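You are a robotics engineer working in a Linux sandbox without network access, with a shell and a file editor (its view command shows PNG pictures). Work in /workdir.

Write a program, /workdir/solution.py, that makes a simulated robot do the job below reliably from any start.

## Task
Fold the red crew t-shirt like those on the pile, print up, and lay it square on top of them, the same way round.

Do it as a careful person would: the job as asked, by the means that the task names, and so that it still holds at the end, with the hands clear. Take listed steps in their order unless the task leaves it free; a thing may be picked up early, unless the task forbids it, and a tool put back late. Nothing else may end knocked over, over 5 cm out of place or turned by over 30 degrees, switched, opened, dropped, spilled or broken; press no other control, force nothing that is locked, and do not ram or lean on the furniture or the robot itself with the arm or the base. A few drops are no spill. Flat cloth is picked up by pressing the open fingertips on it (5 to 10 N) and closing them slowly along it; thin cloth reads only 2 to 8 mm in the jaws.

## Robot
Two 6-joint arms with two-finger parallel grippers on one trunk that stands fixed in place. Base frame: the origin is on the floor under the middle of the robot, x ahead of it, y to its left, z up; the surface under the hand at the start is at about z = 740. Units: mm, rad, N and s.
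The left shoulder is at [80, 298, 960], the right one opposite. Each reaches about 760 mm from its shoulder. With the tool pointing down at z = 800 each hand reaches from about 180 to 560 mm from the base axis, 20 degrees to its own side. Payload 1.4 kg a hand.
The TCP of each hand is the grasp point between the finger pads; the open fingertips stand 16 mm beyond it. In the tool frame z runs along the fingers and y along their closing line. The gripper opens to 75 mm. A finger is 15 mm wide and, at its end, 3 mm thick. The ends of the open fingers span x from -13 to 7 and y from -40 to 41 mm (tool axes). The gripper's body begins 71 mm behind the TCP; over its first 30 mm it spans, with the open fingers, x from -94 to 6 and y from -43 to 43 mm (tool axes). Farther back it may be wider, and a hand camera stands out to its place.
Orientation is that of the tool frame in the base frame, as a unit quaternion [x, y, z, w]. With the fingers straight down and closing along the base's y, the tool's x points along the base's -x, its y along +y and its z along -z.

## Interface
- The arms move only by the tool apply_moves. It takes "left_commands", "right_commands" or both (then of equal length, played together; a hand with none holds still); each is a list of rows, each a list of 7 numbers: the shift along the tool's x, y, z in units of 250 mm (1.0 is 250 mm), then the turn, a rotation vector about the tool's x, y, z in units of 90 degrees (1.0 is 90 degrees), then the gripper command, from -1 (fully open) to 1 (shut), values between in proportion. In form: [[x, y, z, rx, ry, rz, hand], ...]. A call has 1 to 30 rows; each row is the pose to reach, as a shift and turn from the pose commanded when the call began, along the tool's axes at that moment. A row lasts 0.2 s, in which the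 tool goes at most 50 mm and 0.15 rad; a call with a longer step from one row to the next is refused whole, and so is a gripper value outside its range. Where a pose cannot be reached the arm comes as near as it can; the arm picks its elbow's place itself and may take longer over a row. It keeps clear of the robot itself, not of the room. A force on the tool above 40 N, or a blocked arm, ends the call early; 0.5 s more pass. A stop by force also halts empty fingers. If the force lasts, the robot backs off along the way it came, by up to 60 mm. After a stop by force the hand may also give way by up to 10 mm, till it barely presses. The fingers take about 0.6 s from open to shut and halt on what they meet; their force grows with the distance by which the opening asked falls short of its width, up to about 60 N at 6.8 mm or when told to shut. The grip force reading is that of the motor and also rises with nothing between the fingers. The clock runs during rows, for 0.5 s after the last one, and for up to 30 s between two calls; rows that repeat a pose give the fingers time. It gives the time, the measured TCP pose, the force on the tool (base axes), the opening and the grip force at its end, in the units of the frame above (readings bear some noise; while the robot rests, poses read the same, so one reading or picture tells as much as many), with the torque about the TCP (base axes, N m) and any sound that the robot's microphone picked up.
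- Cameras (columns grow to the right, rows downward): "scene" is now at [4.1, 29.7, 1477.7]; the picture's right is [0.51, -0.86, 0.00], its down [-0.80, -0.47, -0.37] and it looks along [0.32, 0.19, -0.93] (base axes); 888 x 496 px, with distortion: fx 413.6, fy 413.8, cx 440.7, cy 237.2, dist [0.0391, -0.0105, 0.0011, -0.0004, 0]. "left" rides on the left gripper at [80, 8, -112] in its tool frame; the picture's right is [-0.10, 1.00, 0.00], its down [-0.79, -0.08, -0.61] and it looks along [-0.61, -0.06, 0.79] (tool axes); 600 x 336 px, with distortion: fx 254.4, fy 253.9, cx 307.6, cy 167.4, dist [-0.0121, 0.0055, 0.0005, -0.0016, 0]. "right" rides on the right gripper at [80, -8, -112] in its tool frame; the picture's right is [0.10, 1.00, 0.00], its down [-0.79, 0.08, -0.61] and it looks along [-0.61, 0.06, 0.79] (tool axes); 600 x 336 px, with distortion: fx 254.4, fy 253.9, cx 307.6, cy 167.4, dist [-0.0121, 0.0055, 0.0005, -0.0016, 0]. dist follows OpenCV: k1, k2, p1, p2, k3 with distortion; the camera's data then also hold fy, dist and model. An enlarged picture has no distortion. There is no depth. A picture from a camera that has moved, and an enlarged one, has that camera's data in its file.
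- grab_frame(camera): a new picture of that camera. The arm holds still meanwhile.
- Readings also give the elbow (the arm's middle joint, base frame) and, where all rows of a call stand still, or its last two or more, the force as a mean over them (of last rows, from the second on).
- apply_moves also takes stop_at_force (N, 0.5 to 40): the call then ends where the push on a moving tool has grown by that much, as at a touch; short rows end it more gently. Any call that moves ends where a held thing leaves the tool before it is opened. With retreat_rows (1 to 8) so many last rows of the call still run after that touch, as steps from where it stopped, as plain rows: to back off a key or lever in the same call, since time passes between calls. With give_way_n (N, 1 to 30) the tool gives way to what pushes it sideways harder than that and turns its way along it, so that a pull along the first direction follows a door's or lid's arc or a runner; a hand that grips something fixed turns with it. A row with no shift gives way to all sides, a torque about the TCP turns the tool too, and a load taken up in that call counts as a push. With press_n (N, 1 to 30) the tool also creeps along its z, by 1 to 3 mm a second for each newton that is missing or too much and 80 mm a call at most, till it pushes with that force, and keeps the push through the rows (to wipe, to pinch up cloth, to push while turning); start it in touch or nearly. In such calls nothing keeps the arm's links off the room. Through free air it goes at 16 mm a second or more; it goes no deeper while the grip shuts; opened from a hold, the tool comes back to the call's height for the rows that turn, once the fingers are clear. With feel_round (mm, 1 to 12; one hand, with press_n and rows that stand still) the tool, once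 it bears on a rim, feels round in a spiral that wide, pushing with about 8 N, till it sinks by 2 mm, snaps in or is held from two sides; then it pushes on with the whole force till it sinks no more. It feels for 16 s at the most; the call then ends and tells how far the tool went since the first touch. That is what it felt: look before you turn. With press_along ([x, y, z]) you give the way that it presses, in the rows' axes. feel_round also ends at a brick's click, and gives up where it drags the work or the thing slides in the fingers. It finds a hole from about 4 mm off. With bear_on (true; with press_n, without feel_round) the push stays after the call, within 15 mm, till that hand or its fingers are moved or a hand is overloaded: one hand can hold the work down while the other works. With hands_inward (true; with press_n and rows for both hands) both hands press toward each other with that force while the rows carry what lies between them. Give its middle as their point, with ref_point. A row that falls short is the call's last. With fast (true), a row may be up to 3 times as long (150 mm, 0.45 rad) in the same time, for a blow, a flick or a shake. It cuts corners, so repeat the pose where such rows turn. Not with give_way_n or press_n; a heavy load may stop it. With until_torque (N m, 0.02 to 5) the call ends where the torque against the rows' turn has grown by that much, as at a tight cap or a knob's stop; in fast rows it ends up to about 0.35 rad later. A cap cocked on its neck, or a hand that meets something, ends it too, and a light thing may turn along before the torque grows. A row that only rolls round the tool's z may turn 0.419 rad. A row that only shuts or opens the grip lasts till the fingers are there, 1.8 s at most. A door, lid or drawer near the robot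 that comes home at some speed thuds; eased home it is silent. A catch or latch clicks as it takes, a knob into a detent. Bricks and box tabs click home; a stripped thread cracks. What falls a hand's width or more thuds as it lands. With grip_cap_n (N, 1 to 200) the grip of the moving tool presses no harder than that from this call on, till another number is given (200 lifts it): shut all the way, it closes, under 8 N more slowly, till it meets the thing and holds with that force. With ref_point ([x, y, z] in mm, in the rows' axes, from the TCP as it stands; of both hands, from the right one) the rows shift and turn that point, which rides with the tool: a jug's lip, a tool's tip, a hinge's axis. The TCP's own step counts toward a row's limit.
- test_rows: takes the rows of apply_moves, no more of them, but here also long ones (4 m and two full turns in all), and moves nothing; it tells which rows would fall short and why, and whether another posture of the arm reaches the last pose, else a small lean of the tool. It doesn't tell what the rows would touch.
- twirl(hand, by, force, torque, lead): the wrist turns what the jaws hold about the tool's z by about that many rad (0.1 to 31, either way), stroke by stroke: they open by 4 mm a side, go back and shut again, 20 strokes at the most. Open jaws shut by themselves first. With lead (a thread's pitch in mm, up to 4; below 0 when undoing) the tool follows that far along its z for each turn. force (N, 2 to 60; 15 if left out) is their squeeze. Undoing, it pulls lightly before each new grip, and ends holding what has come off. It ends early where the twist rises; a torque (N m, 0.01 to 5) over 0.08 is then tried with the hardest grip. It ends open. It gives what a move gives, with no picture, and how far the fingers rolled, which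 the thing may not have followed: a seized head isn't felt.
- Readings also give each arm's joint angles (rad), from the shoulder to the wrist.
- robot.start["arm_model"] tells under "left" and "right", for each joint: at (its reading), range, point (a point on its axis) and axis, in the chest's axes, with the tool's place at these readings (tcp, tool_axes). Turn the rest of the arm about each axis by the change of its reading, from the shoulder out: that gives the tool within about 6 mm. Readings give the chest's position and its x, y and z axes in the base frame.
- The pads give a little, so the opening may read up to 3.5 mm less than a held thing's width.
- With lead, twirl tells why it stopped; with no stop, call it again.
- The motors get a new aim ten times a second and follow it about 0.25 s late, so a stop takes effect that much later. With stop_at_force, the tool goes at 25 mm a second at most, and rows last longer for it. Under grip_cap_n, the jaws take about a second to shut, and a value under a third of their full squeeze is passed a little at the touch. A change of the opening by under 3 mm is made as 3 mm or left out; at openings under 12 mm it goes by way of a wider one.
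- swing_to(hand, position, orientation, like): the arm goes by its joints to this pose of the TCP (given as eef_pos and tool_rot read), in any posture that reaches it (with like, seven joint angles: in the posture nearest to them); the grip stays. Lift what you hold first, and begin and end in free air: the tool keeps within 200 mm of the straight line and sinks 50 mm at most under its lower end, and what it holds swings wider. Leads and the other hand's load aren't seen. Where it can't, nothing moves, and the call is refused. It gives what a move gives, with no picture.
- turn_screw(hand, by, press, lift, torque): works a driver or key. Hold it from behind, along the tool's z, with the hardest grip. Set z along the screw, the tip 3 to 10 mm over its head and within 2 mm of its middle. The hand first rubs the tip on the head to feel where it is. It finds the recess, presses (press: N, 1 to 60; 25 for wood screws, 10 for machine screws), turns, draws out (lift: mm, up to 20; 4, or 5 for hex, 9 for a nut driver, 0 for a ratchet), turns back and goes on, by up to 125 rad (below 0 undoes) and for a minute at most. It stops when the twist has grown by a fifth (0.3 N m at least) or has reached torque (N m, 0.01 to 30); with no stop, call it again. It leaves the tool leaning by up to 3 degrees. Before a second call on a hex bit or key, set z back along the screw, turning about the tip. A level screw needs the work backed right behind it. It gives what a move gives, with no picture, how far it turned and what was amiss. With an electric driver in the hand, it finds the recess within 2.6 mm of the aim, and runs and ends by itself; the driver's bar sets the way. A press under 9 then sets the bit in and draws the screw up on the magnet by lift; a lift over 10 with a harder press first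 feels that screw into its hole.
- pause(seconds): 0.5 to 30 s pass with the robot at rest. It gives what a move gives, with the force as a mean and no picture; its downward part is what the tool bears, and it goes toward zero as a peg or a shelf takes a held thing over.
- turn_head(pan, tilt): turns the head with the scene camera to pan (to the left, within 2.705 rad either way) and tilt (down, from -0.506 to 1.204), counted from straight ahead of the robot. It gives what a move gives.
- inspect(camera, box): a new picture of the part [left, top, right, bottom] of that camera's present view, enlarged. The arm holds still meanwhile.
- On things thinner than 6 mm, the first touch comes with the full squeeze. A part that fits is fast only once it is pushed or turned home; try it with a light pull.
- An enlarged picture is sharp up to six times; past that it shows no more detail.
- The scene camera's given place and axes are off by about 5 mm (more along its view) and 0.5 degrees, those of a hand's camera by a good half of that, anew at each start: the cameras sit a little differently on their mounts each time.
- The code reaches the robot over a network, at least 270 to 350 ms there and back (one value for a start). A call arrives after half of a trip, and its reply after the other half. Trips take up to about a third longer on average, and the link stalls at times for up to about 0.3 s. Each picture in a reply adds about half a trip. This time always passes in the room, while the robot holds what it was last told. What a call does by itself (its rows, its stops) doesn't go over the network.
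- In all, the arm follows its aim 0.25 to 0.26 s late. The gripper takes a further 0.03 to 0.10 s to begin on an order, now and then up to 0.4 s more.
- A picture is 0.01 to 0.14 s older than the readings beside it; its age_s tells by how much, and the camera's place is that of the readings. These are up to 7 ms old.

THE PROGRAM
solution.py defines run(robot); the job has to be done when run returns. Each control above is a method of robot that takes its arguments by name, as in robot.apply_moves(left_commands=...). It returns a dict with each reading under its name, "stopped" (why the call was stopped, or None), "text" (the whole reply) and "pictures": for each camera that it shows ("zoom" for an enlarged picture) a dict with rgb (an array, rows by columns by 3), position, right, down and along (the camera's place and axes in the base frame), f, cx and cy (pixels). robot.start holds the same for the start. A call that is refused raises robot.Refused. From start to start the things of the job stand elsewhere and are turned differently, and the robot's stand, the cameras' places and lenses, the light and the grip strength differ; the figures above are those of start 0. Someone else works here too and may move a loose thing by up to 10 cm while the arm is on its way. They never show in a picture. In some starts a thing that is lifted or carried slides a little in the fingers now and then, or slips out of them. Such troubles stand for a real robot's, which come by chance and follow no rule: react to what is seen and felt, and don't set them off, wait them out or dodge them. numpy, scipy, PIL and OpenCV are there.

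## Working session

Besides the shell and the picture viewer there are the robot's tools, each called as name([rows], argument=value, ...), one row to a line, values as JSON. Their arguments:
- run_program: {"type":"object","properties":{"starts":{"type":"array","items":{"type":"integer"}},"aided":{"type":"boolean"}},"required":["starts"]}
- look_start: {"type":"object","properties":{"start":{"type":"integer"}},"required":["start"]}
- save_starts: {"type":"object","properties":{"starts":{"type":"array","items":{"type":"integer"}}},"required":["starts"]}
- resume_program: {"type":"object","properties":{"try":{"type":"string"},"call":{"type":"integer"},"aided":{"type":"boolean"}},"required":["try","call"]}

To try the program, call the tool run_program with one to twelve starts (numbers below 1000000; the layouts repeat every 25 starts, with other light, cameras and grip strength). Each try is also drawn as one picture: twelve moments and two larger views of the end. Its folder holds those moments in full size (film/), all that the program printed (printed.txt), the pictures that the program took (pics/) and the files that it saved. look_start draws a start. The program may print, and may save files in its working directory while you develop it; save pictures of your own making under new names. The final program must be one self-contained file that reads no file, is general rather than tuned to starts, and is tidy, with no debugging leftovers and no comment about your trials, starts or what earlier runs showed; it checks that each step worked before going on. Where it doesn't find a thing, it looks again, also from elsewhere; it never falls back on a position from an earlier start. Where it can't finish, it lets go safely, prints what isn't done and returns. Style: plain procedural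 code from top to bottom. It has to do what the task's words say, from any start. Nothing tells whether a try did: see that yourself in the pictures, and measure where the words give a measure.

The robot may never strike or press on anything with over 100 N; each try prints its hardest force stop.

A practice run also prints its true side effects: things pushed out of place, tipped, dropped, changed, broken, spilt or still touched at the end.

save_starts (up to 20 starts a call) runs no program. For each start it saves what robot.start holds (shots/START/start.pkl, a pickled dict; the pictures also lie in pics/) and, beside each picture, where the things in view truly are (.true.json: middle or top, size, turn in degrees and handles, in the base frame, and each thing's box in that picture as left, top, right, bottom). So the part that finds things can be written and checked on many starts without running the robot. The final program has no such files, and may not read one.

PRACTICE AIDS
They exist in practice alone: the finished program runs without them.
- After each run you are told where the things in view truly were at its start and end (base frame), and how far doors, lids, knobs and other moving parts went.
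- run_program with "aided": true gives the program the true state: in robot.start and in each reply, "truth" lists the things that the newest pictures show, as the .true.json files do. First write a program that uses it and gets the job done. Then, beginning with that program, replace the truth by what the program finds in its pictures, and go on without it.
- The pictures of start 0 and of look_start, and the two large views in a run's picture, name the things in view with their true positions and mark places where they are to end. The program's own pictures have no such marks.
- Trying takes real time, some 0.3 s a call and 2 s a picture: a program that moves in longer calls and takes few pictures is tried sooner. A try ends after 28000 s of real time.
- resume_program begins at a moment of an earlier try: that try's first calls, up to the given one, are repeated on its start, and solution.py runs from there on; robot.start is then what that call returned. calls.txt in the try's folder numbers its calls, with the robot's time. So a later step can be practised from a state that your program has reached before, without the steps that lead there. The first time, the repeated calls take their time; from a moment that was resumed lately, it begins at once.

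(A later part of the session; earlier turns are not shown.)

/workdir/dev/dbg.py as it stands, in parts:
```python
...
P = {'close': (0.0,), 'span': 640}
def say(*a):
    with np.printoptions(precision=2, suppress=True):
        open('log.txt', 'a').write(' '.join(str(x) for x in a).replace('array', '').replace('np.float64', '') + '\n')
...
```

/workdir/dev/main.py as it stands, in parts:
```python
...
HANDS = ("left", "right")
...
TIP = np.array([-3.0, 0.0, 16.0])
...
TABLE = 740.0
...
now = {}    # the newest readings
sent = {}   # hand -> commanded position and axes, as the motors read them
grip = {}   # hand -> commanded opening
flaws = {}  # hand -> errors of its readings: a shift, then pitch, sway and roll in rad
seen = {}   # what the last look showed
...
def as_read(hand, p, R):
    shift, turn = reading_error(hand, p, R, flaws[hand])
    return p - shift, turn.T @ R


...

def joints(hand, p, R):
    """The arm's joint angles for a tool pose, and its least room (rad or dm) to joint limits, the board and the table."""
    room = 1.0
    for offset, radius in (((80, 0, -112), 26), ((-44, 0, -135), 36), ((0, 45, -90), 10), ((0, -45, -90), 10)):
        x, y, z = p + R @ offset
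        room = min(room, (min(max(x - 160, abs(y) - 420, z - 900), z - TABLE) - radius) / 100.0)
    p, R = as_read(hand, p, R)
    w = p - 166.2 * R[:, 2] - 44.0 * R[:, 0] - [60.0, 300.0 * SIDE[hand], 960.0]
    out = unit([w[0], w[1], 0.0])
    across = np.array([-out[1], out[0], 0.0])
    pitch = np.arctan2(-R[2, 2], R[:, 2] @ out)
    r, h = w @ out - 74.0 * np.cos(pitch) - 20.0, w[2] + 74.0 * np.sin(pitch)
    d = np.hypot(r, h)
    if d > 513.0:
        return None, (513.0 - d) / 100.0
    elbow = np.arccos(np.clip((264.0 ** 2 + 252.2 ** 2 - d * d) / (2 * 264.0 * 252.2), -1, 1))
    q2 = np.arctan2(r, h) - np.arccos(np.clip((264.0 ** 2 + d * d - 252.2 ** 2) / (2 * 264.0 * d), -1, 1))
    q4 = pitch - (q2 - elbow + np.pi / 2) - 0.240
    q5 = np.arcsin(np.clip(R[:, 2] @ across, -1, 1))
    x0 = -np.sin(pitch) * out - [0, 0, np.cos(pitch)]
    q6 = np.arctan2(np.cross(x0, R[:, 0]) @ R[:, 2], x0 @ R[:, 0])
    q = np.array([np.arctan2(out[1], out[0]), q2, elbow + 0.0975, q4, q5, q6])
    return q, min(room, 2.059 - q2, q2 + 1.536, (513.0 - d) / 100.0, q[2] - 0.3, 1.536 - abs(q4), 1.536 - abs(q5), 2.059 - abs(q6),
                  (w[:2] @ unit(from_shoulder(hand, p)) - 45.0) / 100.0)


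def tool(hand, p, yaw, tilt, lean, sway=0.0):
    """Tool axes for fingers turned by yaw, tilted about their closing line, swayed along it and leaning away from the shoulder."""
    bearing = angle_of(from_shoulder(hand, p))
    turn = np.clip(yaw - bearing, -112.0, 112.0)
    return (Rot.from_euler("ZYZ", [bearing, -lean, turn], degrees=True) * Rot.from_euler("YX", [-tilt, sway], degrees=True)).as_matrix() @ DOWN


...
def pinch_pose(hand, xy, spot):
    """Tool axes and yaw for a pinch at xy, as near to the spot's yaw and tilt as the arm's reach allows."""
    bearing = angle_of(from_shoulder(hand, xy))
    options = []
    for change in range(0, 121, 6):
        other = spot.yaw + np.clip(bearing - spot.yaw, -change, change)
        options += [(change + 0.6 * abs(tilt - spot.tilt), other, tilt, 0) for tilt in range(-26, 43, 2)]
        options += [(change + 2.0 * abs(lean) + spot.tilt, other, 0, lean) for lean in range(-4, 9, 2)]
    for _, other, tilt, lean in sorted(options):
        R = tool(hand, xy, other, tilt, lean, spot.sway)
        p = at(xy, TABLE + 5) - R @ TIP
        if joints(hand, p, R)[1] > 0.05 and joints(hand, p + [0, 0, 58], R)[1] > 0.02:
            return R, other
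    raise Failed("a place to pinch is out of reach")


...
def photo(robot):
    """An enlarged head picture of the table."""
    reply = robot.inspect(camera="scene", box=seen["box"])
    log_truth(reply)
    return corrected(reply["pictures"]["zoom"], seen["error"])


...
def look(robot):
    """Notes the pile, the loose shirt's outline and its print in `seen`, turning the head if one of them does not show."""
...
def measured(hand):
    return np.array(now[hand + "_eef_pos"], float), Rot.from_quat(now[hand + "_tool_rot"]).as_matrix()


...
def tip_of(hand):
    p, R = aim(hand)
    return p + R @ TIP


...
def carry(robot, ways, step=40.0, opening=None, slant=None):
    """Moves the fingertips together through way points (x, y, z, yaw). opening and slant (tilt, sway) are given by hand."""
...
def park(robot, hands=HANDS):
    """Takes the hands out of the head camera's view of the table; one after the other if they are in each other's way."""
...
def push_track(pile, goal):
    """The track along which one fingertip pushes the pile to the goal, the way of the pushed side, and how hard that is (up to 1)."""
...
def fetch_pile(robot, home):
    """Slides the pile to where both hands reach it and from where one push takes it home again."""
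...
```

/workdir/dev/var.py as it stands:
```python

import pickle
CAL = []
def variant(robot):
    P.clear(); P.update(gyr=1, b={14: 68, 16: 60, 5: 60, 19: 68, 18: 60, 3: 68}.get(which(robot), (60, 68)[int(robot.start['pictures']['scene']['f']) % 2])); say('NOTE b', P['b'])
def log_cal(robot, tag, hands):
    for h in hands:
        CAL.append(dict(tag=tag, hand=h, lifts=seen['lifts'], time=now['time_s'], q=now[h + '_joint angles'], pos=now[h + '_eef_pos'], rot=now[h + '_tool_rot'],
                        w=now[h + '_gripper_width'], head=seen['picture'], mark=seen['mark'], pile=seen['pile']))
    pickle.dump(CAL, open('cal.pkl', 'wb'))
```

View /tmp/a.png

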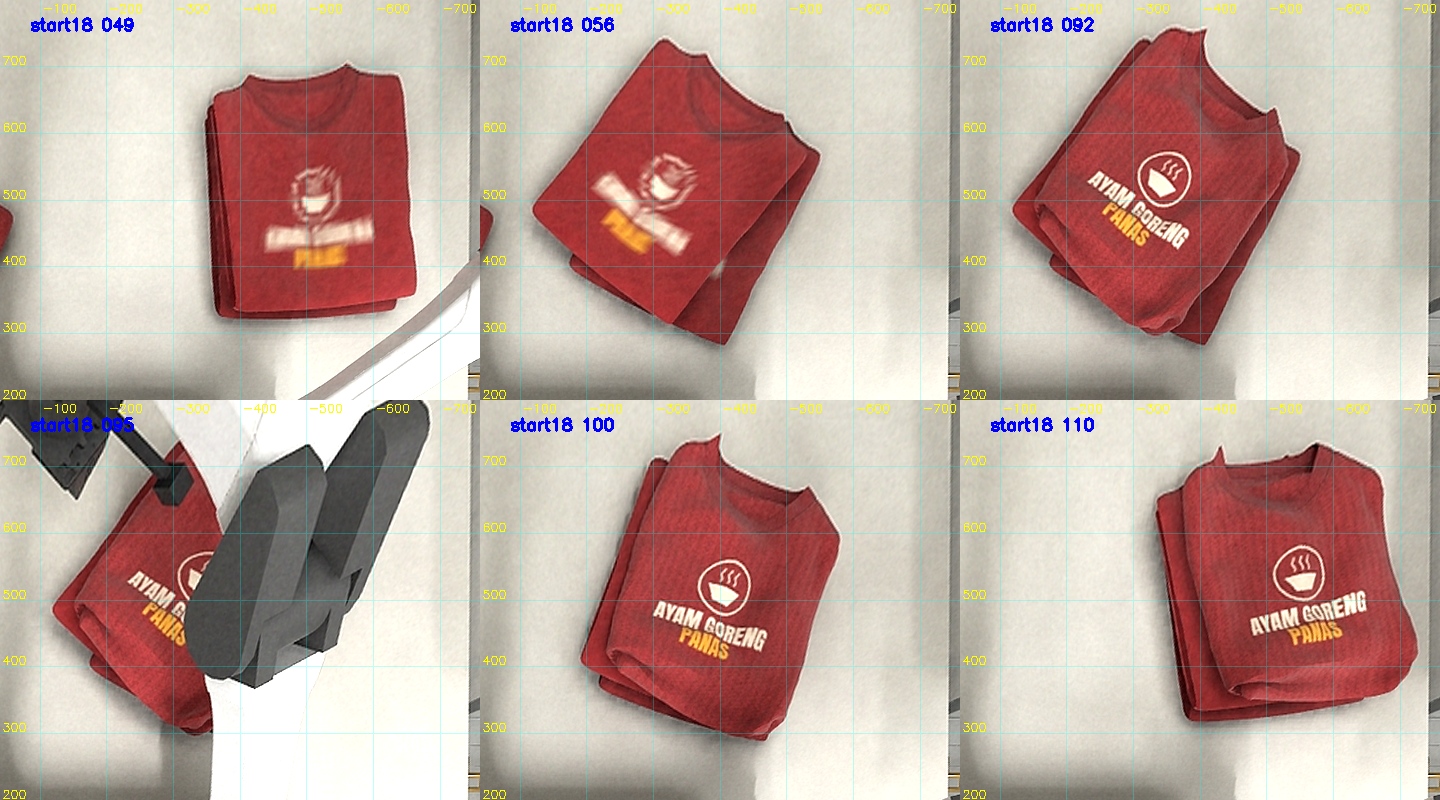

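```bash
cd /workdir && for s in 26 34 37 40 27 18 3 5 14 16 19 42; do echo "== $s"; awk '/TARGET/{f=1} f' runs/020_start$s/log.txt | grep -E "TARGET|pinch left|flaw left|EXTRA|touched|closed|down" | head -12 | cut -c1-330; grep rumple runs/020_start$s/log.txt | tail -1; grep lengths runs/020_start$s/log.txt | tail -1; done
```

```text
== 26
TARGET 551.6 -294.2 -41.25584286770479
pinch left [271. 108.] -42 -42 12
NOTE flaw left [11. -4. -2.] [ 4.  -0.9 -2.5] 3
pinch left [271. 108.] -42 -42 12
   EXTRA None {'left hand out of reach, approached as far as the arm can': "row 4 (row 4: the arm would meet the robot's body; short by 3.0 mm and 0.0 rad)"}
[105s/1209] touched | l (255,96,775) e(0,0,0) F(-0,2,2) w50.3 g0 | r (501,63,766) e(0,0,0) F(-0,-0,2) w68.0 g0
   EXTRA None {'left hand out of reach, approached as far as the arm can': "row 1 (row 1: the arm would meet the robot's body; short by 14.0 mm and 0.035 rad)"}
[112s/1348] closed | l (253,98,772) e(-1,0,-2) F(0,-0,1) w0.8 g0 | r (504,58,763) e(3,-3,-1) F(2,1,8) w3.4 g57
[117s/1477] touched | l (253,101,774) e(-4,1,-4) F(-0,0,-1) w0.8 g0 | r (483,52,761) e(7,0,32) F(-1,1,17) w72.4 g0
[120s/1582] closed | l (253,101,774) e(-3,1,-4) F(-0,0,-1) w0.8 g0 | r (490,56,761) e(15,5,32) F(2,2,16) w4.9 g58
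[141s/2365] down | l (318,-280,818) e(-1,2,-4) F(-3,11,1) w0.8 g0 | r (530,-440,807) e(9,2,1) F(6,1,4) w4.8 g58
rumple [441.51 217.82] -9 creases 0.0 shoulders 163.0 neck 194.0 seams 244.0
lengths [174.0, 177.0, 179.0] unevenness 0.2
== 34
TARGET 527.7 -250.1 -27.37453836785956
pinch left [259. 114.] -42 -42 2
NOTE flaw left [11. -0. -6.] [ 1.7 -1.1  3.5] 4
pinch left [259. 114.] -42 -42 2
[102s/1229] touched | l (244,108,762) e(5,-6,10) F(-0,1,4) w50.0 g0 | r (476,81,764) e(9,15,33) F(5,6,6) w68.1 g0
   EXTRA None {'left hand out of reach, approached as far as the arm can': "row 2 (row 2: the arm would meet the robot's body; short by 3.0 mm and 0.0 rad)"}
[106s/1381] closed | l (246,110,760) e(2,3,-0) F(0,1,9) w4.1 g51 | r (475,82,762) e(-1,2,-1) F(2,2,9) w6.3 g48
[126s/2086] down | l (312,-286,817) e(16,-3,3) F(-2,10,3) w4.1 g50 | r (530,-391,805) e(-3,11,-4) F(3,3,7) w5.9 g46
rumple [431.32 224.1 ] -9 creases 0.0 shoulders 172.0 neck 199.0 seams 246.0
lengths [179.0, 176.0, 168.0] unevenness 0.0
== 37
TARGET 522.3 -274.9 -35.96867172537102
pinch left [263. 103.] -42 -42 6
NOTE flaw left [10.  3. -5.] [ 3.   1.5 -1.4] 3
pinch left [263. 103.] -42 -42 6
   EXTRA None {'left hand out of reach, approached as far as the arm can': "row 7 (row 7: the arm would meet the robot's body; short by 5.0 mm and 0.017 rad)"}
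[110s/1445] touched | l (249,92,763) e(0,0,0) F(1,0,5) w49.7 g0 | r (492,59,760) e(0,0,0) F(1,1,7) w59.8 g0
   EXTRA None {'left hand out of reach, approached as far as the arm can': "row 1 (row 1: the arm would meet the robot's body; short by 17.0 mm and 0.035 rad)"}
[117s/1661] closed | l (251,92,763) e(2,-1,-0) F(2,-1,4) w3.5 g13 | r (496,60,758) e(4,2,-0) F(-2,-0,14) w6.2 g18
[137s/2441] down | l (306,-288,828) e(13,-4,10) F(-2,9,2) w3.2 g12 | r (516,-424,800) e(2,7,-6) F(5,4,8) w4.8 g50
rumple [432.89 214.93] -8 creases 104.0 shoulders 162.0 neck 191.0 seams 238.0
lengths [177.0, 172.0, 168.0] unevenness 0.25
== 40
TARGET 488.9 -265.1 -36.00902319676177
pinch left [272. 112.] -42 -42 12
NOTE flaw left [10. -2. -6.] [ 3.2 -0.1 -0.3] 2
pinch left [272. 112.] -42 -42 12
   EXTRA None {'left hand out of reach, approached as far as the arm can': "row 5 (row 5: the arm would meet the robot's body; short by 6.0 mm and 0.017 rad)"}
[105s/1433] touched | l (261,100,770) e(0,0,0) F(0,-1,0) w50.0 g0 | r (503,73,764) e(0,0,0) F(1,1,3) w60.3 g0
   EXTRA None {'left hand out of reach, approached as far as the arm can': "row 1 (row 1: the arm would meet the robot's body; short by 15.0 mm and 0.035 rad)"}
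[109s/1551] closed | l (264,99,769) e(3,-0,-0) F(-0,1,1) w2.3 g58 | r (504,75,763) e(2,1,0) F(1,1,6) w5.9 g54
[129s/2219] down | l (272,-279,828) e(10,-3,10) F(0,2,2) w2.1 g58 | r (474,-422,806) e(-10,8,-6) F(0,4,5) w5.5 g52
rumple [437.51 223.88] -8 creases 0.0 shoulders 166.0 neck 192.0 seams 243.0
lengths [172.0, 168.0, 165.0] unevenness 0.14
== 27
TARGET 471.3 -224.2 -24.838164205606876
pinch left [258. 111.] -42 -42 2
NOTE flaw left [4. 2. 2.] [-1.   0.4 -2.3] 2
pinch left [258. 111.] -42 -42 2
[105s/1247] touched | l (252,117,761) e(6,-5,9) F(-1,-0,8) w50.0 g0 | r (485,68,764) e(12,10,31) F(1,1,5) w59.5 g0
[108s/1351] closed | l (254,118,760) e(9,-4,9) F(1,-0,9) w3.8 g59 | r (484,71,763) e(20,20,49) F(3,4,10) w6.3 g51
[128s/2025] down | l (270,-255,816) e(16,1,9) F(2,-0,2) w3.8 g58 | r (481,-372,812) e(-8,12,-1) F(0,2,2) w5.9 g50
   EXTRA None {'left hand out of reach, approached as far as the arm can': "row 10 (row 10: the arm would meet the robot's body; short by 0.0 mm and 0.052 rad)"}
rumple [435.18 217.9 ] -10 creases 212.0 shoulders 162.0 neck 191.0 seams 241.0
lengths [180.0, 178.0, 171.0] unevenness 0.25
== 18
TARGET 512.6 -331.2 -39.021480802140886
pinch left [264. 112.] -42 -42 6
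NOTE flaw left [11.  1. -6.] [ 3.9 -0.7  0.4] 4
pinch left [264. 112.] -42 -42 6
[108s/1277] touched | l (254,95,762) e(11,-8,10) F(1,-2,8) w49.8 g0 | r (498,74,758) e(14,10,33) F(-4,-4,7) w60.0 g0
[112s/1371] closed | l (256,97,762) e(15,-8,11) F(0,1,7) w3.0 g61 | r (499,80,757) e(20,21,43) F(-7,-6,8) w4.9 g47
[133s/2048] down | l (283,-326,840) e(21,-7,18) F(-1,9,-1) w2.7 g60 | r (487,-463,805) e(6,16,-1) F(3,1,3) w4.9 g46
   EXTRA stopped in row 20 (right hand): the force on the tool passed its limit at 40 N (the readings are from after the stop); the commanded pose is now the measured one {}
rumple [448.13 226.1 ] -7 creases 720.0 shoulders 158.0 neck 186.0 seams 224.0
lengths [193.0, 185.0, 176.0] unevenness 0.73
== 3
TARGET 496.6 -285.4 -42.89653512158068
pinch left [276. 107.] -42 -42 12
NOTE flaw left [-4.  3. -2.] [-2.2 -0.4 -2.5] 3
pinch left [276. 107.] -42 -42 12
[108s/1550] touched | l (273,115,759) e(7,-7,12) F(-2,0,6) w50.3 g0 | r (502,64,763) e(14,11,36) F(-6,-6,7) w68.0 g0
[115s/1800] closed | l (277,117,758) e(15,-9,16) F(-0,1,12) w4.1 g14 | r (506,64,762) e(22,14,44) F(1,1,10) w5.2 g34
[134s/2470] down | l (302,-259,817) e(9,-7,14) F(-4,11,1) w3.8 g12 | r (472,-432,810) e(1,12,2) F(3,2,2) w4.8 g31
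rumple [441.65 217.8 ] -9 creases 0.0 shoulders 163.0 neck 191.0 seams 244.0
lengths [170.0, 171.0, 176.0] unevenness 0.2
== 5
TARGET 500.9 -270.5 -39.61045563366712
pinch left [269. 109.] -42 -42 10
NOTE flaw left [ 3.  2. -1.] [ 1.9 -0.2 -5.2] 2
pinch left [269. 109.] -42 -42 10
[104s/1227] touched | l (264,103,762) e(8,-7,10) F(1,0,7) w50.0 g0 | r (495,78,766) e(11,11,32) F(2,1,8) w59.5 g0
[107s/1328] closed | l (267,104,762) e(14,-8,14) F(-0,2,9) w3.8 g52 | r (494,82,766) e(13,16,40) F(1,4,6) w4.5 g56
[127s/1996] down | l (299,-270,830) e(16,-3,16) F(-3,10,-0) w3.8 g51 | r (487,-417,817) e(-3,15,2) F(3,1,0) w4.2 g56
rumple [436.57 218.41] -9 creases 24.0 shoulders 167.0 neck 193.0 seams 242.0
lengths [172.0, 168.0, 165.0] unevenness 0.09
== 14
TARGET 464.6 -217.8 -29.103325105966892
pinch left [270. 109.] -42 -42 10
NOTE flaw left [ 4.  3. -3.] [-1.4  0.4  2. ] 3
pinch left [270. 109.] -42 -42 10
[106s/1250] touched | l (262,113,759) e(8,-8,10) F(-0,0,8) w49.6 g0 | r (505,89,772) e(13,7,31) F(-5,-5,7) w68.0 g1
[110s/1375] closed | l (267,114,760) e(14,-9,12) F(-0,1,11) w3.4 g52 | r (503,92,770) e(17,15,42) F(-0,2,9) w6.1 g43
[130s/2098] down | l (270,-242,821) e(14,-3,14) F(-2,8,0) w3.4 g52 | r (492,-364,826) e(-1,17,1) F(2,3,2) w6.0 g41
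rumple [436.05 217.65] -10 creases 316.0 shoulders 161.0 neck 191.0 seams 244.0
lengths [168.0, 171.0, 175.0] unevenness 0.3
== 16
TARGET 504.6 -266.7 -37.79159604099862
pinch left [259. 109.] -42 -42 2
NOTE flaw left [-4.  4.  1.] [-2.2  0.1 -2. ] 2
pinch left [259. 109.] -42 -42 2
[106s/1284] touched | l (259,119,761) e(5,-3,9) F(-3,2,8) w49.7 g0 | r (483,82,767) e(14,8,31) F(-3,-2,6) w60.1 g0
[108s/1387] closed | l (260,119,761) e(7,-4,10) F(0,0,8) w3.2 g54 | r (483,85,766) e(20,15,44) F(-7,-5,9) w5.8 g52
[130s/2264] down | l (305,-245,814) e(13,-1,11) F(-2,8,2) w2.9 g54 | r (483,-405,816) e(-0,12,-1) F(2,2,1) w5.4 g51
rumple [437.35 217.45] -9 creases 124.0 shoulders 162.0 neck 190.0 seams 244.0
lengths [182.0, 182.0, 179.0] unevenness 0.25
== 19
TARGET 497.4 -278.7 -41.2851282164021
pinch left [259. 113.] -42 -42 2
NOTE flaw left [ 8. -1. -1.] [1.6 0.7 3. ] 1
pinch left [259. 113.] -42 -42 2
[103s/1264] touched | l (248,109,761) e(4,-8,9) F(-1,1,2) w50.2 g0 | r (481,72,763) e(13,11,32) F(3,3,7) w67.9 g0
[106s/1376] closed | l (250,109,759) e(11,-12,16) F(2,-0,13) w4.2 g54 | r (479,74,763) e(15,15,40) F(3,3,8) w6.0 g53
[126s/2016] down | l (283,-267,831) e(11,-8,17) F(-1,8,-2) w3.9 g52 | r (462,-420,809) e(-4,13,-0) F(4,1,1) w5.7 g51
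rumple [431.11 223.98] -8 creases 0.0 shoulders 164.0 neck 196.0 seams 239.0
lengths [178.0, 179.0, 170.0] unevenness 0.15
== 42
TARGET 550.8 -279.2 -38.672122318902126
pinch left [262. 105.] -42 -42 4
NOTE flaw left [ 3. -1. -4.] [-2.1 -1.6  1. ] 4
pinch left [262. 105.] -42 -42 4
[106s/1557] touched | l (254,114,761) e(6,-7,10) F(0,0,4) w49.9 g0 | r (488,69,763) e(13,10,32) F(-5,-4,7) w67.7 g0
[109s/1667] closed | l (258,119,760) e(15,-7,16) F(1,0,12) w3.8 g58 | r (488,72,763) e(17,16,40) F(-6,-5,6) w6.7 g48
[129s/2409] down | l (343,-254,819) e(14,-3,18) F(6,-7,0) w3.7 g58 | r (527,-418,809) e(-1,14,-1) F(3,1,1) w6.2 g45
rumple [437.57 216.64] -8 creases 0.0 shoulders 161.0 neck 192.0 seams 242.0
lengths [179.0, 184.0, 188.0] unevenness 0.3
```

```bash
cd /workdir && cat runs/019_start0/solution.py | tail -60; cat runs/019_start0/printed.txt | head -60; cat dev/t8.py
```

```text
        park(robot)
        if home:
            return_pile(robot, home)
    except (Failed, robot.Refused) as trouble:
        print("Not done:", trouble)

import time
T0 = time.time()
P = {'close': (0.0,), 'span': 640}
def say(*a):
    with np.printoptions(precision=2, suppress=True):
        open('log.txt', 'a').write(' '.join(str(x) for x in a).replace('array', '').replace('np.float64', '') + '\n')
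def log(tag):
    f = lambda v: '(' + ','.join(f'{x:.0f}' for x in v) + ')'
    say(f"[{now['time_s']:.0f}s/{time.time()-T0:.0f}] {tag}", *[f"| {h[0]} {f(now[h+'_eef_pos'])} e{f(measured(h)[0]-sent[h][0])} F{f(now[h+'_force'])} w{now[h+'_gripper_width']} g{now[h+'_gripper_force']:.0f}" for h in HANDS])
def log_extra(reply):
    extra = [k for k in reply if not k.startswith(('left_', 'right_', 'chest', 'head', 'time_s', 'text', 'stopped', 'pictures', 'truth', 'stops so')) and 'joints allow' not in k]
    if extra or reply['stopped']: say('   EXTRA', reply['stopped'], {k: reply[k] for k in extra})
def log_truth(reply):
    for t in reply.get('truth') or []:
        if t['name'].startswith('red') or 'gyr' in P: say('   truth', str({k: v for k, v in t.items() if k not in ('name', 'box', 'size', 'tilt', 'foot_top_z', 'lies_open')}).replace('.0', '').replace("'", ''))
def snap(robot, camera='scene'):
    r = robot.grab_frame(camera=camera)
    if camera == 'scene': log_truth(r)
STARTS = {(413.6, 440.7): 0, (397.1, 440.7): 1, (422.4, 440.7): 2, (358.2, 440.7): 3, (330.2, 440.7): 4, (321.9, 440.7): 5, (404.6, 440.7): 6, (333.4, 440.7): 7, (387.4, 440.7): 8, (306.4, 440.7): 9, (415.1, 440.7): 10, (426.4, 440.7): 11, (345.8, 440.7): 12, (352.0, 440.7): 13, (361.8, 440.7): 14, (399.8, 440.7): 15, (346.4, 440.7): 16, (399.2, 440.7): 17, (395.2, 440.7): 18, (342.6, 440.7): 19, (334.2, 440.7): 25, (369.5, 440.7): 50, (335.3, 440.7): 75, (386.5, 440.7): 100, (367.2, 440.7): 125, (381.9, 440.7): 150, (315.9, 440.7): 175}
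def which(robot):
    p = robot.start['pictures']['scene']
    return STARTS.get((round(p['f'], 1), round(p['cx'], 1)), -1)

def rows_to(h, poses):
    p0, R0 = sent[h]
    return [[*(R0.T @ (p - p0) / 250.0), *(Rot.from_matrix(R0.T @ R).as_rotvec() / (np.pi / 2)), 0.0] for p, R in poses]
def tp(h, xy, yaw, tilt=None):
    xy = np.array(xy, float)
    R = pinch_pose(h, xy, yaw, 0)[0] if tilt is None else tool(h, xy, yaw, tilt, 0)
    sag = 3.0 + 6.0 * (np.linalg.norm(from_shoulder(h, xy)) / 620.0) ** 2
    return at(xy, TABLE + sag) - R @ TIP, R
def run(robot):
    now.update(robot.start)
    for hand in HANDS:
        sent[hand], grip[hand], flaws[hand] = measured(hand), 54.0, np.zeros(6)
    carry(robot, {'left': [(280, 200, 900, -20)], 'right': [(540, -30, 900, 15)]})
    def meets(l, ly, lt, r, ry):
        L = tp('left', l, ly, lt); Rr = tp('right', r, ry); up = lambda P, z: (P[0] + [0, 0, z], P[1])
        Ls = [up(L, 55), pressed('left', *L, 10), up(L, 14), up(L, 14), up(L, 14), up(L, 55)]
        Rs = [up(Rr, 55), pressed('right', *Rr, 10), up(Rr, 14), up(Rr, 55), pressed('right', *Rr, 10), up(Rr, 14)]
        return robot.test_rows(left_commands=rows_to('left', Ls), right_commands=rows_to('right', Rs))['text']
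    import re
    for ly, lt in ((-20, 4), (0, 0), (12, 0), (25, 0), (-45, 12), (-55, 16)):
      for ry in (15, 30):
        out = []
        for dl, dr in (((0, 0), (-1, .15)), ((0, -1), (0, 0))):
            lo, hi = -40, 88; last = ''
            while hi - lo > 4:
                m = (lo + hi) / 2
                t = meets(np.array([268, 110]) + m * np.array(dl), ly, lt, np.array([502, 71]) + m * np.array(dr), ry)
                if 'other arm' in t: hi = m; last = t
                else: lo = m
            out.append((lo, re.findall(r'(\w)\w+ hand would fall short: row (\d)', last)))
        say(ly, lt, ry, out)
"""dry run of solution.py, fed with the pictures of run 010"""
import sys,os,glob,pickle,time; sys.path.insert(0,'/workdir/dev'); os.chdir('/tmp'); starts=[int(a) for a in sys.argv[1:]]; sys.argv=sys.argv[:1]
src=open('/workdir/dev/fake.py').read().replace("S.run(r)","test(S,r)").replace("if cam[2]<762 or","if").replace("worst[0]<0.02","worst[0]<0.02 and worst[1][2]>750").replace("s.d[h+'_tool_rot']=list","s.d[h+'_gripper_width']=max(4.5,37.5*(1-r[6]));s.d[h+'_tool_rot']=list")
exec(src)
from tv import load
def test(S,r):
    S.say=lambda *a:print(*a); S.log_extra=lambda r:None; S.snap=lambda *a:None
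    d=f'/workdir/runs/010_start{N}/pics'; zs=[load(f) for f in sorted(glob.glob(d+'/*_zoom.png'))]; sc=load(sorted(glob.glob(d+'/*_scene.png'))[1])
    if 'AGAIN' not in open(d+'/../log.txt').read(): del zs[1]
    k=[0]; S.calibrate=lambda r,h:S.flaws.update({h:np.array([3,5,0,float(os.environ.get("PI",0)),.04,.05])})
    r.grab_frame=lambda **kw:{"pictures":{kw["camera"]:sc}}; r.inspect=lambda **kw:{'pictures':{'zoom':zs[min(k[0],len(zs)-1)]}}
    lg,cr=S.let_go,S.carry
    def let_go(r,**kw): lg(r,**kw); k[0]+=1
    def carry(r,w,step=40,**kw):
        if step==18: k[0]+=1
        return cr(r,w,step,**kw)
    S.let_go,S.carry=let_go,carry
    t=time.time(); S.run(r); print('cpu',time.time()-t)
for N in starts:
    print('=====',N); run(N)
```

```bash
cd /workdir && cat runs/019_start0/log.txt; cat > dev/p1.py <<'E'

def rows_to(h, poses):
    p0, R0 = sent[h]
    return [[*(R0.T @ (p - p0) / 250.0), *(Rot.from_matrix(R0.T @ R).as_rotvec() / (np.pi / 2)), 0.0] for p, R in poses]
def run(robot):
    now.update(robot.start)
    for hand in HANDS:
        sent[hand], grip[hand], flaws[hand] = measured(hand), 54.0, np.zeros(6)
    park(robot, ['right'])
    carry(robot, {'left': [(330, 110, 900, -42)]})
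    for yaw, tilt, sway, z, y in [(-42,t,0,z,105) for t in (-10,0,10,20) for z in (750,775,815)] + [(a,t,0,750,105) for a in (0,-20,-32,-52,-62,-75) for t in (0,16)] + [(-42,10,s,750,105) for s in (-8,8)] + [(-42,10,0,750,y) for y in (70,150,250)]:
        lo, hi = 170, 330; last = ''
        while hi - lo > 1.5:
            m = (lo + hi) / 2
            p = np.array([m, y, z]); R = tool('left', p, yaw, tilt, 0, sway)
            t = robot.test_rows(left_commands=rows_to('left', [(np.array([330., y, z]), R), (p, R)]))['text']
            if 'short' in t: lo = m; last = t
            else: hi = m
        p = np.array([hi, y, z]); R = tool('left', p, yaw, tilt, 0, sway)
        say(yaw, tilt, sway, z, y, round(hi), 'cam', (p + R @ [80, 8, -112]).round(), 'room', round(joints('left', p, R)[1] * 100), last[:110])
E
cat dev/main.py dev/dbg.py dev/var.py dev/p1.py > solution.py
```

```text
-20 4 15 [(32.0, [('l', '2'), ('r', '4')]), (32.0, [('l', '2'), ('r', '5')])]
-20 4 30 [(44.0, [('l', '2'), ('r', '5')]), (44.0, [('l', '2'), ('r', '6')])]
0 0 15 [(12.0, [('l', '6'), ('r', '5')]), (12.0, [('l', '6'), ('r', '5')])]
0 0 30 [(20.0, [('l', '6'), ('r', '6')]), (32.0, [('l', '6'), ('r', '6')])]
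12 0 15 [(24.0, [('l', '6'), ('r', '5')]), (24.0, [('l', '6'), ('r', '5')])]
12 0 30 [(32.0, [('l', '6'), ('r', '5')]), (44.0, [('l', '6'), ('r', '5')])]
25 0 15 [(36.0, [('l', '6'), ('r', '5')]), (32.0, [('l', '6'), ('r', '5')])]
25 0 30 [(44.0, [('l', '6'), ('r', '5')]), (52.0, [('l', '6'), ('r', '6')])]
-45 12 15 [(84.0, []), (72.0, [('l', '6'), ('r', '6')])]
-45 12 30 [(80.0, [('l', '6'), ('r', '6')]), (80.0, [('l', '6'), ('r', '6')])]
-55 16 15 [(84.0, []), (84.0, [])]
-55 16 30 [(84.0, []), (84.0, [])]
```

run_program(starts=[0], aided=true)

```text
start 0: the program ran to its end; ended at 81 s after 205 calls; force stops 0; side effects: none; picture: runs/021_start0/film.png
truly, at the start (base frame, mm): red crew t-shirt middle [478.0, 155.0, 757.0], its own corners (two of the hem, then the upper outer ends) [[236.0, 265.0, 742.0], [375.0, -86.0, 742.0], [610.0, -15.0, 766.0], [487.0, 338.0, 753.0]], the middle of its top edge [653.0, 185.0, 742.0], 45% lying open; folded crew t-shirt middle [536.0, -340.0, 769.0], turned -80.0 degrees; folded crew t-shirt middle [538.0, -327.0, 749.0], turned -83.0 degrees
truly, at the end (base frame, mm): red crew t-shirt middle [478.0, 155.0, 757.0], its own corners (two of the hem, then the upper outer ends) [[236.0, 265.0, 742.0], [375.0, -86.0, 742.0], [610.0, -15.0, 766.0], [487.0, 338.0, 753.0]], the middle of its top edge [653.0, 185.0, 742.0], 45% lying open
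```

```bash
cd /workdir && cat runs/021_start0/log.txt
```

```text
-42 -10 0 750 105 192 cam [154. 151. 874.] room -38 left hand would fall short: row 2 (row 2: the arm would meet the robot's body; short by 4.0 mm and 0.0 rad; no
-42 -10 0 775 105 192 cam [154. 151. 899.] room -27 left hand would fall short: row 2 (row 2: the arm would meet the robot's body; short by 4.0 mm and 0.0 rad; no
-42 -10 0 815 105 190 cam [151. 151. 939.] room 2 left hand would fall short: row 2 (row 2: the arm would meet the robot's body; short by 4.0 mm and 0.0 rad; no
-42 0 0 750 105 229 cam [175. 164. 862.] room -17 left hand would fall short: row 2 (row 2: the arm would meet the robot's body; short by 4.0 mm and 0.0 rad; no
-42 0 0 775 105 200 cam [146. 164. 887.] room -39 left hand would fall short: row 2 (row 2: the arm would meet the robot's body; short by 4.0 mm and 0.0 rad; no
-42 0 0 815 105 196 cam [142. 164. 927.] room -4 left hand would fall short: row 2 (row 2: the arm would meet the robot's body; short by 4.0 mm and 0.0 rad; no
-42 10 0 750 105 250 cam [182. 177. 846.] room -9 left hand would fall short: row 2 (row 2: the arm would meet the robot's body; short by 4.0 mm and 0.0 rad; no
-42 10 0 775 105 208 cam [140. 177. 871.] room -52 left hand would fall short: row 2 (row 2: the arm would meet the robot's body; short by 4.0 mm and 0.0 rad; no
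-42 10 0 815 105 202 cam [135. 177. 911.] room -15 left hand would fall short: row 2 (row 2: the arm would meet the robot's body; short by 4.0 mm and 0.0 rad; no
-42 20 0 750 105 262 cam [184. 187. 828.] room -8 left hand would fall short: row 2 (row 2: the arm would meet the robot's body; short by 4.0 mm and 0.0 rad; no
-42 20 0 775 105 262 cam [184. 187. 853.] room -8 left hand would fall short: row 2 (row 2: the arm would meet the robot's body; short by 4.0 mm and 0.0 rad; no
-42 20 0 815 105 210 cam [131. 187. 893.] room -33 left hand would fall short: row 2 (row 2: the arm would meet the robot's body; short by 4.0 mm and 0.0 rad; no
0 0 0 750 105 252 cam [172. 113. 862.] room -14 left hand would fall short: row 2 (row 2: the arm would meet the robot's body; short by 4.0 mm and 0.0 rad; no
0 16 0 750 105 295 cam [187. 113. 836.] room 1 left hand would fall short: row 2 (row 2: the arm would meet the robot's body; short by 3.0 mm and 0.0 rad; no
-20 0 0 750 105 246 cam [174. 140. 862.] room -15 left hand would fall short: row 2 (row 2: the arm would meet the robot's body; short by 4.0 mm and 0.0 rad; no
-20 16 0 750 105 284 cam [185. 149. 836.] room -4 left hand would fall short: row 2 (row 2: the arm would meet the robot's body; short by 4.0 mm and 0.0 rad; no
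-32 0 0 750 105 238 cam [174. 154. 862.] room -16 left hand would fall short: row 2 (row 2: the arm would meet the robot's body; short by 4.0 mm and 0.0 rad; no
-32 16 0 750 105 272 cam [185. 169. 836.] room -5 left hand would fall short: row 2 (row 2: the arm would meet the robot's body; short by 4.0 mm and 0.0 rad; no
-52 0 0 750 105 218 cam [175. 173. 862.] room -18 left hand would fall short: row 2 (row 2: the arm would meet the robot's body; short by 4.0 mm and 0.0 rad; no
-52 16 0 750 105 240 cam [180. 195. 836.] room -12 left hand would fall short: row 2 (row 2: the arm would meet the robot's body; short by 4.0 mm and 0.0 rad; no
-62 0 0 750 105 210 cam [180. 179. 862.] room -14 left hand would fall short: row 2 (row 2: the arm would meet the robot's body; short by 4.0 mm and 0.0 rad; no
-62 16 0 750 105 224 cam [180. 204. 836.] room -13 left hand would fall short: row 2 (row 2: the arm would meet the robot's body; short by 3.0 mm and 0.0 rad; no
-75 0 0 750 105 214 cam [201. 184. 862.] room 0 left hand would fall short: row 2 (row 2: the arm would meet the robot's body; short by 4.0 mm and 0.0 rad; no
-75 16 0 750 105 220 cam [200. 211. 836.] room 0 left hand would fall short: row 2 (row 2: the arm would meet the robot's body; short by 3.0 mm and 0.0 rad; no
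-42 10 -8 750 105 239 cam [182. 188. 844.] room -10 left hand would fall short: row 2 (row 2: the arm would meet the robot's body; short by 4.0 mm and 0.0 rad; no
-42 10 8 750 105 261 cam [183. 165. 846.] room -8 left hand would fall short: row 2 (row 2: the arm would meet the robot's body; short by 4.0 mm and 0.0 rad; no
-42 10 0 750 70 250 cam [182. 142. 846.] room -9 left hand would fall short: row 2 (row 2: the arm would meet the robot's body; short by 4.0 mm and 0.0 rad; no
-42 10 0 750 150 250 cam [182. 222. 846.] room -9 left hand would fall short: row 2 (row 2: the arm would meet the robot's body; short by 4.0 mm and 0.0 rad; no
-42 10 0 750 250 251 cam [184. 322. 846.] room -8 left hand would fall short: row 2 (row 2: the arm would meet the robot's body; short by 4.0 mm and 0.0 rad; no
```

```bash
cd /workdir && python3 - <<'E'
s=open('dev/main.py').read()
old='''    room = 1.0
    for offset, radius in (((80, 0, -112), 26), ((-44, 0, -135), 36), ((0, 45, -90), 10), ((0, -45, -90), 10)):
        x, y, z = p + R @ offset
        room = min(room, (min(max(x - 160, abs(y) - 420, z - 900), z - TABLE) - radius) / 100.0)
    p, R = as_read(hand, p, R)
'''
new='''    room = min(clearance(p, R), clearance(*as_read(hand, p, R))) / 100.0
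    p, R = as_read(hand, p, R)
'''
assert old in s; s=s.replace(old,new)
s=s.replace('''def joints(hand, p, R):''','''def clearance(p, R):
    """The least distance from the hand's camera and body to the board and the table."""
    x, y, z = (p + np.array([(80, 0, -112), (-44, 0, -135), (0, 45, -90), (0, -45, -90)]) @ R.T).T
    return np.min(np.minimum(np.max([x - 160, np.abs(y) - 420, z - 900], axis=0), z - TABLE) - [26, 36, 10, 10])


def joints(hand, p, R):''')
old="        if joints(hand, p, R)[1] > 0.05 and joints(hand, p + [0, 0, 58], R)[1] > 0.02:\n"
new="        if all(joints(hand, p + shift, R)[1] > room for shift, room in (((0, 0, 0), 0.05), ((0, 0, 58), 0.02), ((-12, 0, 0), 0.0))):\n"
assert old in s; s=s.replace(old,new)
open('dev/main.py','w').write(s)
E
cat > dev/p2.py <<'E'

def tipz(tag):
    p, R = measured('right'); t = p + R @ TIP; c = tip_of('right')
    say(tag, 'read', t.round(0), 'err', (t - c).round(1), 'F', np.round(now['right_force']), 'zaxis', R[:, 2].round(2))
def slide_pile(robot, goal):
    pile = seen["pile"]
    track, way, _ = push_track(pile, goal)
    yaws, slant = (0, 0), {"right": (0, 14)}
    points = [(max(x, 222), y, TABLE + 5, 0) for (x, y) in track]
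    carry(robot, {"right": [(330, -480, 990, -20), (*points[0][:2], TABLE + 190, yaws[0])]}, step=49, opening={"right": 0}, slant=slant)
    for q in points[:-1]:
        carry(robot, {"right": [(q[0], q[1], TABLE + 65, 0)]}, step=18, slant=slant); tipz('air')
    carry(robot, {"right": [(*points[0][:2], TABLE + 190, yaws[0])]}, step=49, slant=slant)
    for z in (5, 0, -5, -10, -15):
        carry(robot, {"right": [(*points[0][:2], TABLE + z, 0)]}, step=18, slant=slant); tipz(f'down {z}')
    carry(robot, {"right": [(*points[0][:2], TABLE + 190, yaws[0])]}, step=49, slant=slant)
    for q in points[:5]:
        carry(robot, {"right": [q]}, step=18, slant=slant); tipz('push')
    carry(robot, {"right": [(*(tip_of("right")[:2] - [0, 30]), TABLE + 170, 0)]}, slant=slant)
    park(robot); photo(robot)
def run(robot):
    now.update(robot.start); seen.update(lifts=0, pleated=False); P['gyr'] = 1
    for hand in HANDS:
        sent[hand], grip[hand], flaws[hand] = measured(hand), 75.0, np.zeros(6)
    look(robot); fetch_pile(robot, seen['pile'])
E
cat dev/main.py dev/dbg.py dev/var.py dev/p2.py > solution.py
```

```text
(no output)
```

run_program(starts=[18,14,3,8,7,19,26,42,37,5], aided=true)

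```text
start 18: the program ran to its end; ended at 50 s after 27 calls; force stops 0; side effects: crew pile was pushed out of place; picture: runs/022_start18/film.png
truly, at the start (base frame, mm): red crew t-shirt middle [436.0, 8.0, 757.0], its own corners (two of the hem, then the upper outer ends) [[201.0, 133.0, 742.0], [317.0, -226.0, 742.0], [556.0, -170.0, 766.0], [456.0, 190.0, 753.0]], the middle of its top edge [612.0, 26.0, 742.0], 45% lying open; folded crew t-shirt middle [506.0, -504.0, 769.0], turned -85.0 degrees; folded crew t-shirt middle [509.0, -495.0, 749.0], turned -87.0 degrees
truly, at the end (base frame, mm): red crew t-shirt middle [436.0, 9.0, 757.0], its own corners (two of the hem, then the upper outer ends) [[201.0, 133.0, 742.0], [321.0, -226.0, 742.0], [556.0, -170.0, 766.0], [456.0, 190.0, 753.0]], the middle of its top edge [612.0, 26.0, 742.0], 45% lying open
truly, parts that move: top steel drawer unit drawer slides from 0 (shut) to 445 (open) mm: 0 at the start, 0 to 0 on the way, 0 at the end; second steel drawer unit drawer slides from 0 (shut) to 445 (open) mm: 0 at the start, 0 to 0 on the way, 0 at the end

start 14: the program ran to its end; ended at 46 s after 27 calls; force stops 0; side effects: crew pile was pushed out of place; picture: runs/022_start14/film.png
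truly, at the start (base frame, mm): red crew t-shirt middle [471.0, 136.0, 757.0], its own corners (two of the hem, then the upper outer ends) [[247.0, 280.0, 742.0], [333.0, -87.0, 742.0], [576.0, -51.0, 766.0], [505.0, 316.0, 753.0]], the middle of its top edge [648.0, 140.0, 742.0], 45% lying open; folded crew t-shirt middle [422.0, -346.0, 769.0], turned -80.0 degrees; folded crew t-shirt middle [424.0, -334.0, 749.0], turned -82.0 degrees
truly, at the end (base frame, mm): red crew t-shirt middle [471.0, 136.0, 757.0], its own corners (two of the hem, then the upper outer ends) [[247.0, 280.0, 742.0], [333.0, -87.0, 742.0], [576.0, -51.0, 766.0], [505.0, 316.0, 753.0]], the middle of its top edge [648.0, 140.0, 742.0], 45% lying open

start 3: the program ran to its end; ended at 48 s after 27 calls; force stops 0; side effects: crew pile was pushed out of place; picture: runs/022_start3/film.png
truly, at the start (base frame, mm): red crew t-shirt middle [444.0, 7.0, 757.0], its own corners (two of the hem, then the upper outer ends) [[208.0, 130.0, 742.0], [327.0, -228.0, 742.0], [566.0, -170.0, 766.0], [463.0, 189.0, 753.0]], the middle of its top edge [620.0, 27.0, 742.0], 45% lying open; folded crew t-shirt middle [393.0, -484.0, 769.0], turned -72.0 degrees; folded crew t-shirt middle [393.0, -482.0, 749.0], turned -74.0 degrees
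truly, at the end (base frame, mm): red crew t-shirt middle [445.0, 9.0, 757.0], its own corners (two of the hem, then the upper outer ends) [[208.0, 130.0, 742.0], [363.0, -193.0, 741.0], [566.0, -170.0, 766.0], [463.0, 189.0, 753.0]], the middle of its top edge [620.0, 27.0, 742.0], 44% lying open; folded crew t-shirt middle [434.0, -352.0, 769.0], turned -106.0 degrees; folded crew t-shirt middle [432.0, -354.0, 749.0], turned -106.0 degrees
truly, parts that move: top steel drawer unit drawer slides from 0 (shut) to 445 (open) mm: 0 at the start, 0 to 0 on the way, 0 at the end

start 8: the program ran to its end; ended at 45 s after 27 calls; force stops 0; side effects: crew pile was pushed out of place; picture: runs/022_start8/film.png
truly, at the start (base frame, mm): red crew t-shirt middle [414.0, -40.0, 757.0], its own corners (two of the hem, then the upper outer ends) [[180.0, 86.0, 742.0], [294.0, -273.0, 742.0], [534.0, -219.0, 766.0], [434.0, 142.0, 753.0]], the middle of its top edge [590.0, -22.0, 742.0], 45% lying open; folded crew t-shirt middle [478.0, -509.0, 769.0], turned -95.0 degrees; folded crew t-shirt middle [483.0, -512.0, 749.0], turned -98.0 degrees
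truly, at the end (base frame, mm): red crew t-shirt middle [413.0, -35.0, 757.0], its own corners (two of the hem, then the upper outer ends) [[179.0, 86.0, 742.0], [327.0, -251.0, 742.0], [532.0, -218.0, 765.0], [434.0, 142.0, 753.0]], the middle of its top edge [590.0, -22.0, 742.0], 43% lying open

start 7: the program ran to its end; ended at 49 s after 27 calls; force stops 0; side effects: crew pile was pushed out of place; picture: runs/022_start7/film.png
truly, at the start (base frame, mm): red crew t-shirt middle [470.0, -24.0, 757.0], its own corners (two of the hem, then the upper outer ends) [[243.0, 115.0, 742.0], [337.0, -250.0, 742.0], [579.0, -209.0, 766.0], [501.0, 156.0, 753.0]], the middle of its top edge [647.0, -16.0, 742.0], 45% lying open; folded crew t-shirt middle [470.0, -487.0, 769.0], turned -96.0 degrees; folded crew t-shirt middle [475.0, -489.0, 749.0], turned -98.0 degrees
truly, at the end (base frame, mm): red crew t-shirt middle [469.0, -17.0, 757.0], its own corners (two of the hem, then the upper outer ends) [[240.0, 120.0, 741.0], [362.0, -182.0, 742.0], [578.0, -209.0, 765.0], [501.0, 156.0, 753.0]], the middle of its top edge [647.0, -16.0, 742.0], 43% lying open

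start 19: the program ran to its end; ended at 47 s after 27 calls; force stops 0; side effects: crew pile was pushed out of place; picture: runs/022_start19/film.png
truly, at the start (base frame, mm): red crew t-shirt middle [443.0, 2.0, 757.0], its own corners (two of the hem, then the upper outer ends) [[200.0, 110.0, 742.0], [341.0, -239.0, 742.0], [576.0, -167.0, 766.0], [450.0, 185.0, 753.0]], the middle of its top edge [618.0, 33.0, 742.0], 45% lying open; folded crew t-shirt middle [381.0, -511.0, 769.0], turned -75.0 degrees
truly, at the end (base frame, mm): red crew t-shirt middle [444.0, 4.0, 757.0], its own corners (two of the hem, then the upper outer ends) [[200.0, 110.0, 742.0], [373.0, -205.0, 741.0], [576.0, -167.0, 766.0], [450.0, 185.0, 753.0]], the middle of its top edge [618.0, 33.0, 742.0], 44% lying open; folded crew t-shirt middle [424.0, -359.0, 769.0], turned -106.0 degrees; folded crew t-shirt middle [422.0, -360.0, 749.0], turned -106.0 degrees
truly, parts that move: top steel drawer unit drawer slides from 0 (shut) to 445 (open) mm: 0 at the start, 0 to 0 on the way, 0 at the end; second steel drawer unit drawer slides from 0 (shut) to 445 (open) mm: 0 at the start, 0 to 0 on the way, 0 at the end

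start 26: the program ran to its end; ended at 47 s after 27 calls; force stops 0; side effects: crew pile was pushed out of place; picture: runs/022_start26/film.png
truly, at the start (base frame, mm): red crew t-shirt middle [481.0, 16.0, 757.0], its own corners (two of the hem, then the upper outer ends) [[251.0, 149.0, 742.0], [354.0, -213.0, 742.0], [595.0, -166.0, 766.0], [508.0, 197.0, 753.0]], the middle of its top edge [658.0, 28.0, 742.0], 45% lying open; folded crew t-shirt middle [527.0, -475.0, 769.0], turned -89.0 degrees; folded crew t-shirt middle [532.0, -471.0, 749.0], turned -92.0 degrees
truly, at the end (base frame, mm): red crew t-shirt middle [481.0, 17.0, 757.0], its own corners (two of the hem, then the upper outer ends) [[251.0, 149.0, 742.0], [360.0, -213.0, 742.0], [595.0, -166.0, 766.0], [508.0, 197.0, 753.0]], the middle of its top edge [658.0, 28.0, 742.0], 44% lying open

start 42: the program ran to its end; ended at 47 s after 27 calls; force stops 0; side effects: crew pile was pushed out of place; picture: runs/022_start42/film.png
truly, at the start (base frame, mm): red crew t-shirt middle [437.0, 10.0, 757.0], its own corners (two of the hem, then the upper outer ends) [[220.0, 164.0, 742.0], [289.0, -207.0, 742.0], [534.0, -182.0, 766.0], [479.0, 188.0, 753.0]], the middle of its top edge [614.0, 6.0, 742.0], 45% lying open
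truly, at the end (base frame, mm): red crew t-shirt middle [437.0, 10.0, 757.0], its own corners (two of the hem, then the upper outer ends) [[220.0, 164.0, 742.0], [292.0, -208.0, 742.0], [533.0, -181.0, 766.0], [479.0, 188.0, 753.0]], the middle of its top edge [614.0, 6.0, 742.0], 44% lying open
truly, parts that move: top steel drawer unit drawer slides from 0 (shut) to 445 (open) mm: 0 at the start, 0 to 0 on the way, 0 at the end

start 37: the program ran to its end; ended at 45 s after 27 calls; force stops 0; side effects: crew pile was pushed out of place; picture: runs/022_start37/film.png
truly, at the start (base frame, mm): red crew t-shirt middle [455.0, 108.0, 757.0], its own corners (two of the hem, then the upper outer ends) [[226.0, 244.0, 742.0], [326.0, -120.0, 742.0], [567.0, -75.0, 766.0], [483.0, 289.0, 753.0]], the middle of its top edge [632.0, 119.0, 742.0], 45% lying open; folded crew t-shirt middle [506.0, -410.0, 769.0], turned -96.0 degrees; folded crew t-shirt middle [510.0, -411.0, 749.0], turned -99.0 degrees
truly, at the end (base frame, mm): red crew t-shirt middle [455.0, 108.0, 757.0], its own corners (two of the hem, then the upper outer ends) [[226.0, 244.0, 742.0], [326.0, -120.0, 742.0], [567.0, -75.0, 766.0], [483.0, 289.0, 753.0]], the middle of its top edge [632.0, 119.0, 742.0], 45% lying open
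truly, parts that move: top steel drawer unit drawer slides from 0 (shut) to 445 (open) mm: 0 at the start, 0 to 0 on the way, 0 at the end

start 5: the program ran to its end; ended at 47 s after 27 calls; force stops 0; side effects: crew pile was pushed out of place; picture: runs/022_start5/film.png
truly, at the start (base frame, mm): red crew t-shirt middle [476.0, 36.0, 757.0], its own corners (two of the hem, then the upper outer ends) [[243.0, 166.0, 742.0], [352.0, -195.0, 742.0], [592.0, -145.0, 766.0], [499.0, 217.0, 753.0]], the middle of its top edge [652.0, 51.0, 742.0], 46% lying open; folded crew t-shirt middle [424.0, -433.0, 769.0], turned -77.0 degrees; folded crew t-shirt middle [425.0, -424.0, 749.0], turned -80.0 degrees
truly, at the end (base frame, mm): red crew t-shirt middle [477.0, 38.0, 757.0], its own corners (two of the hem, then the upper outer ends) [[243.0, 166.0, 742.0], [386.0, -165.0, 741.0], [592.0, -145.0, 766.0], [499.0, 217.0, 753.0]], the middle of its top edge [652.0, 51.0, 742.0], 44% lying open
```

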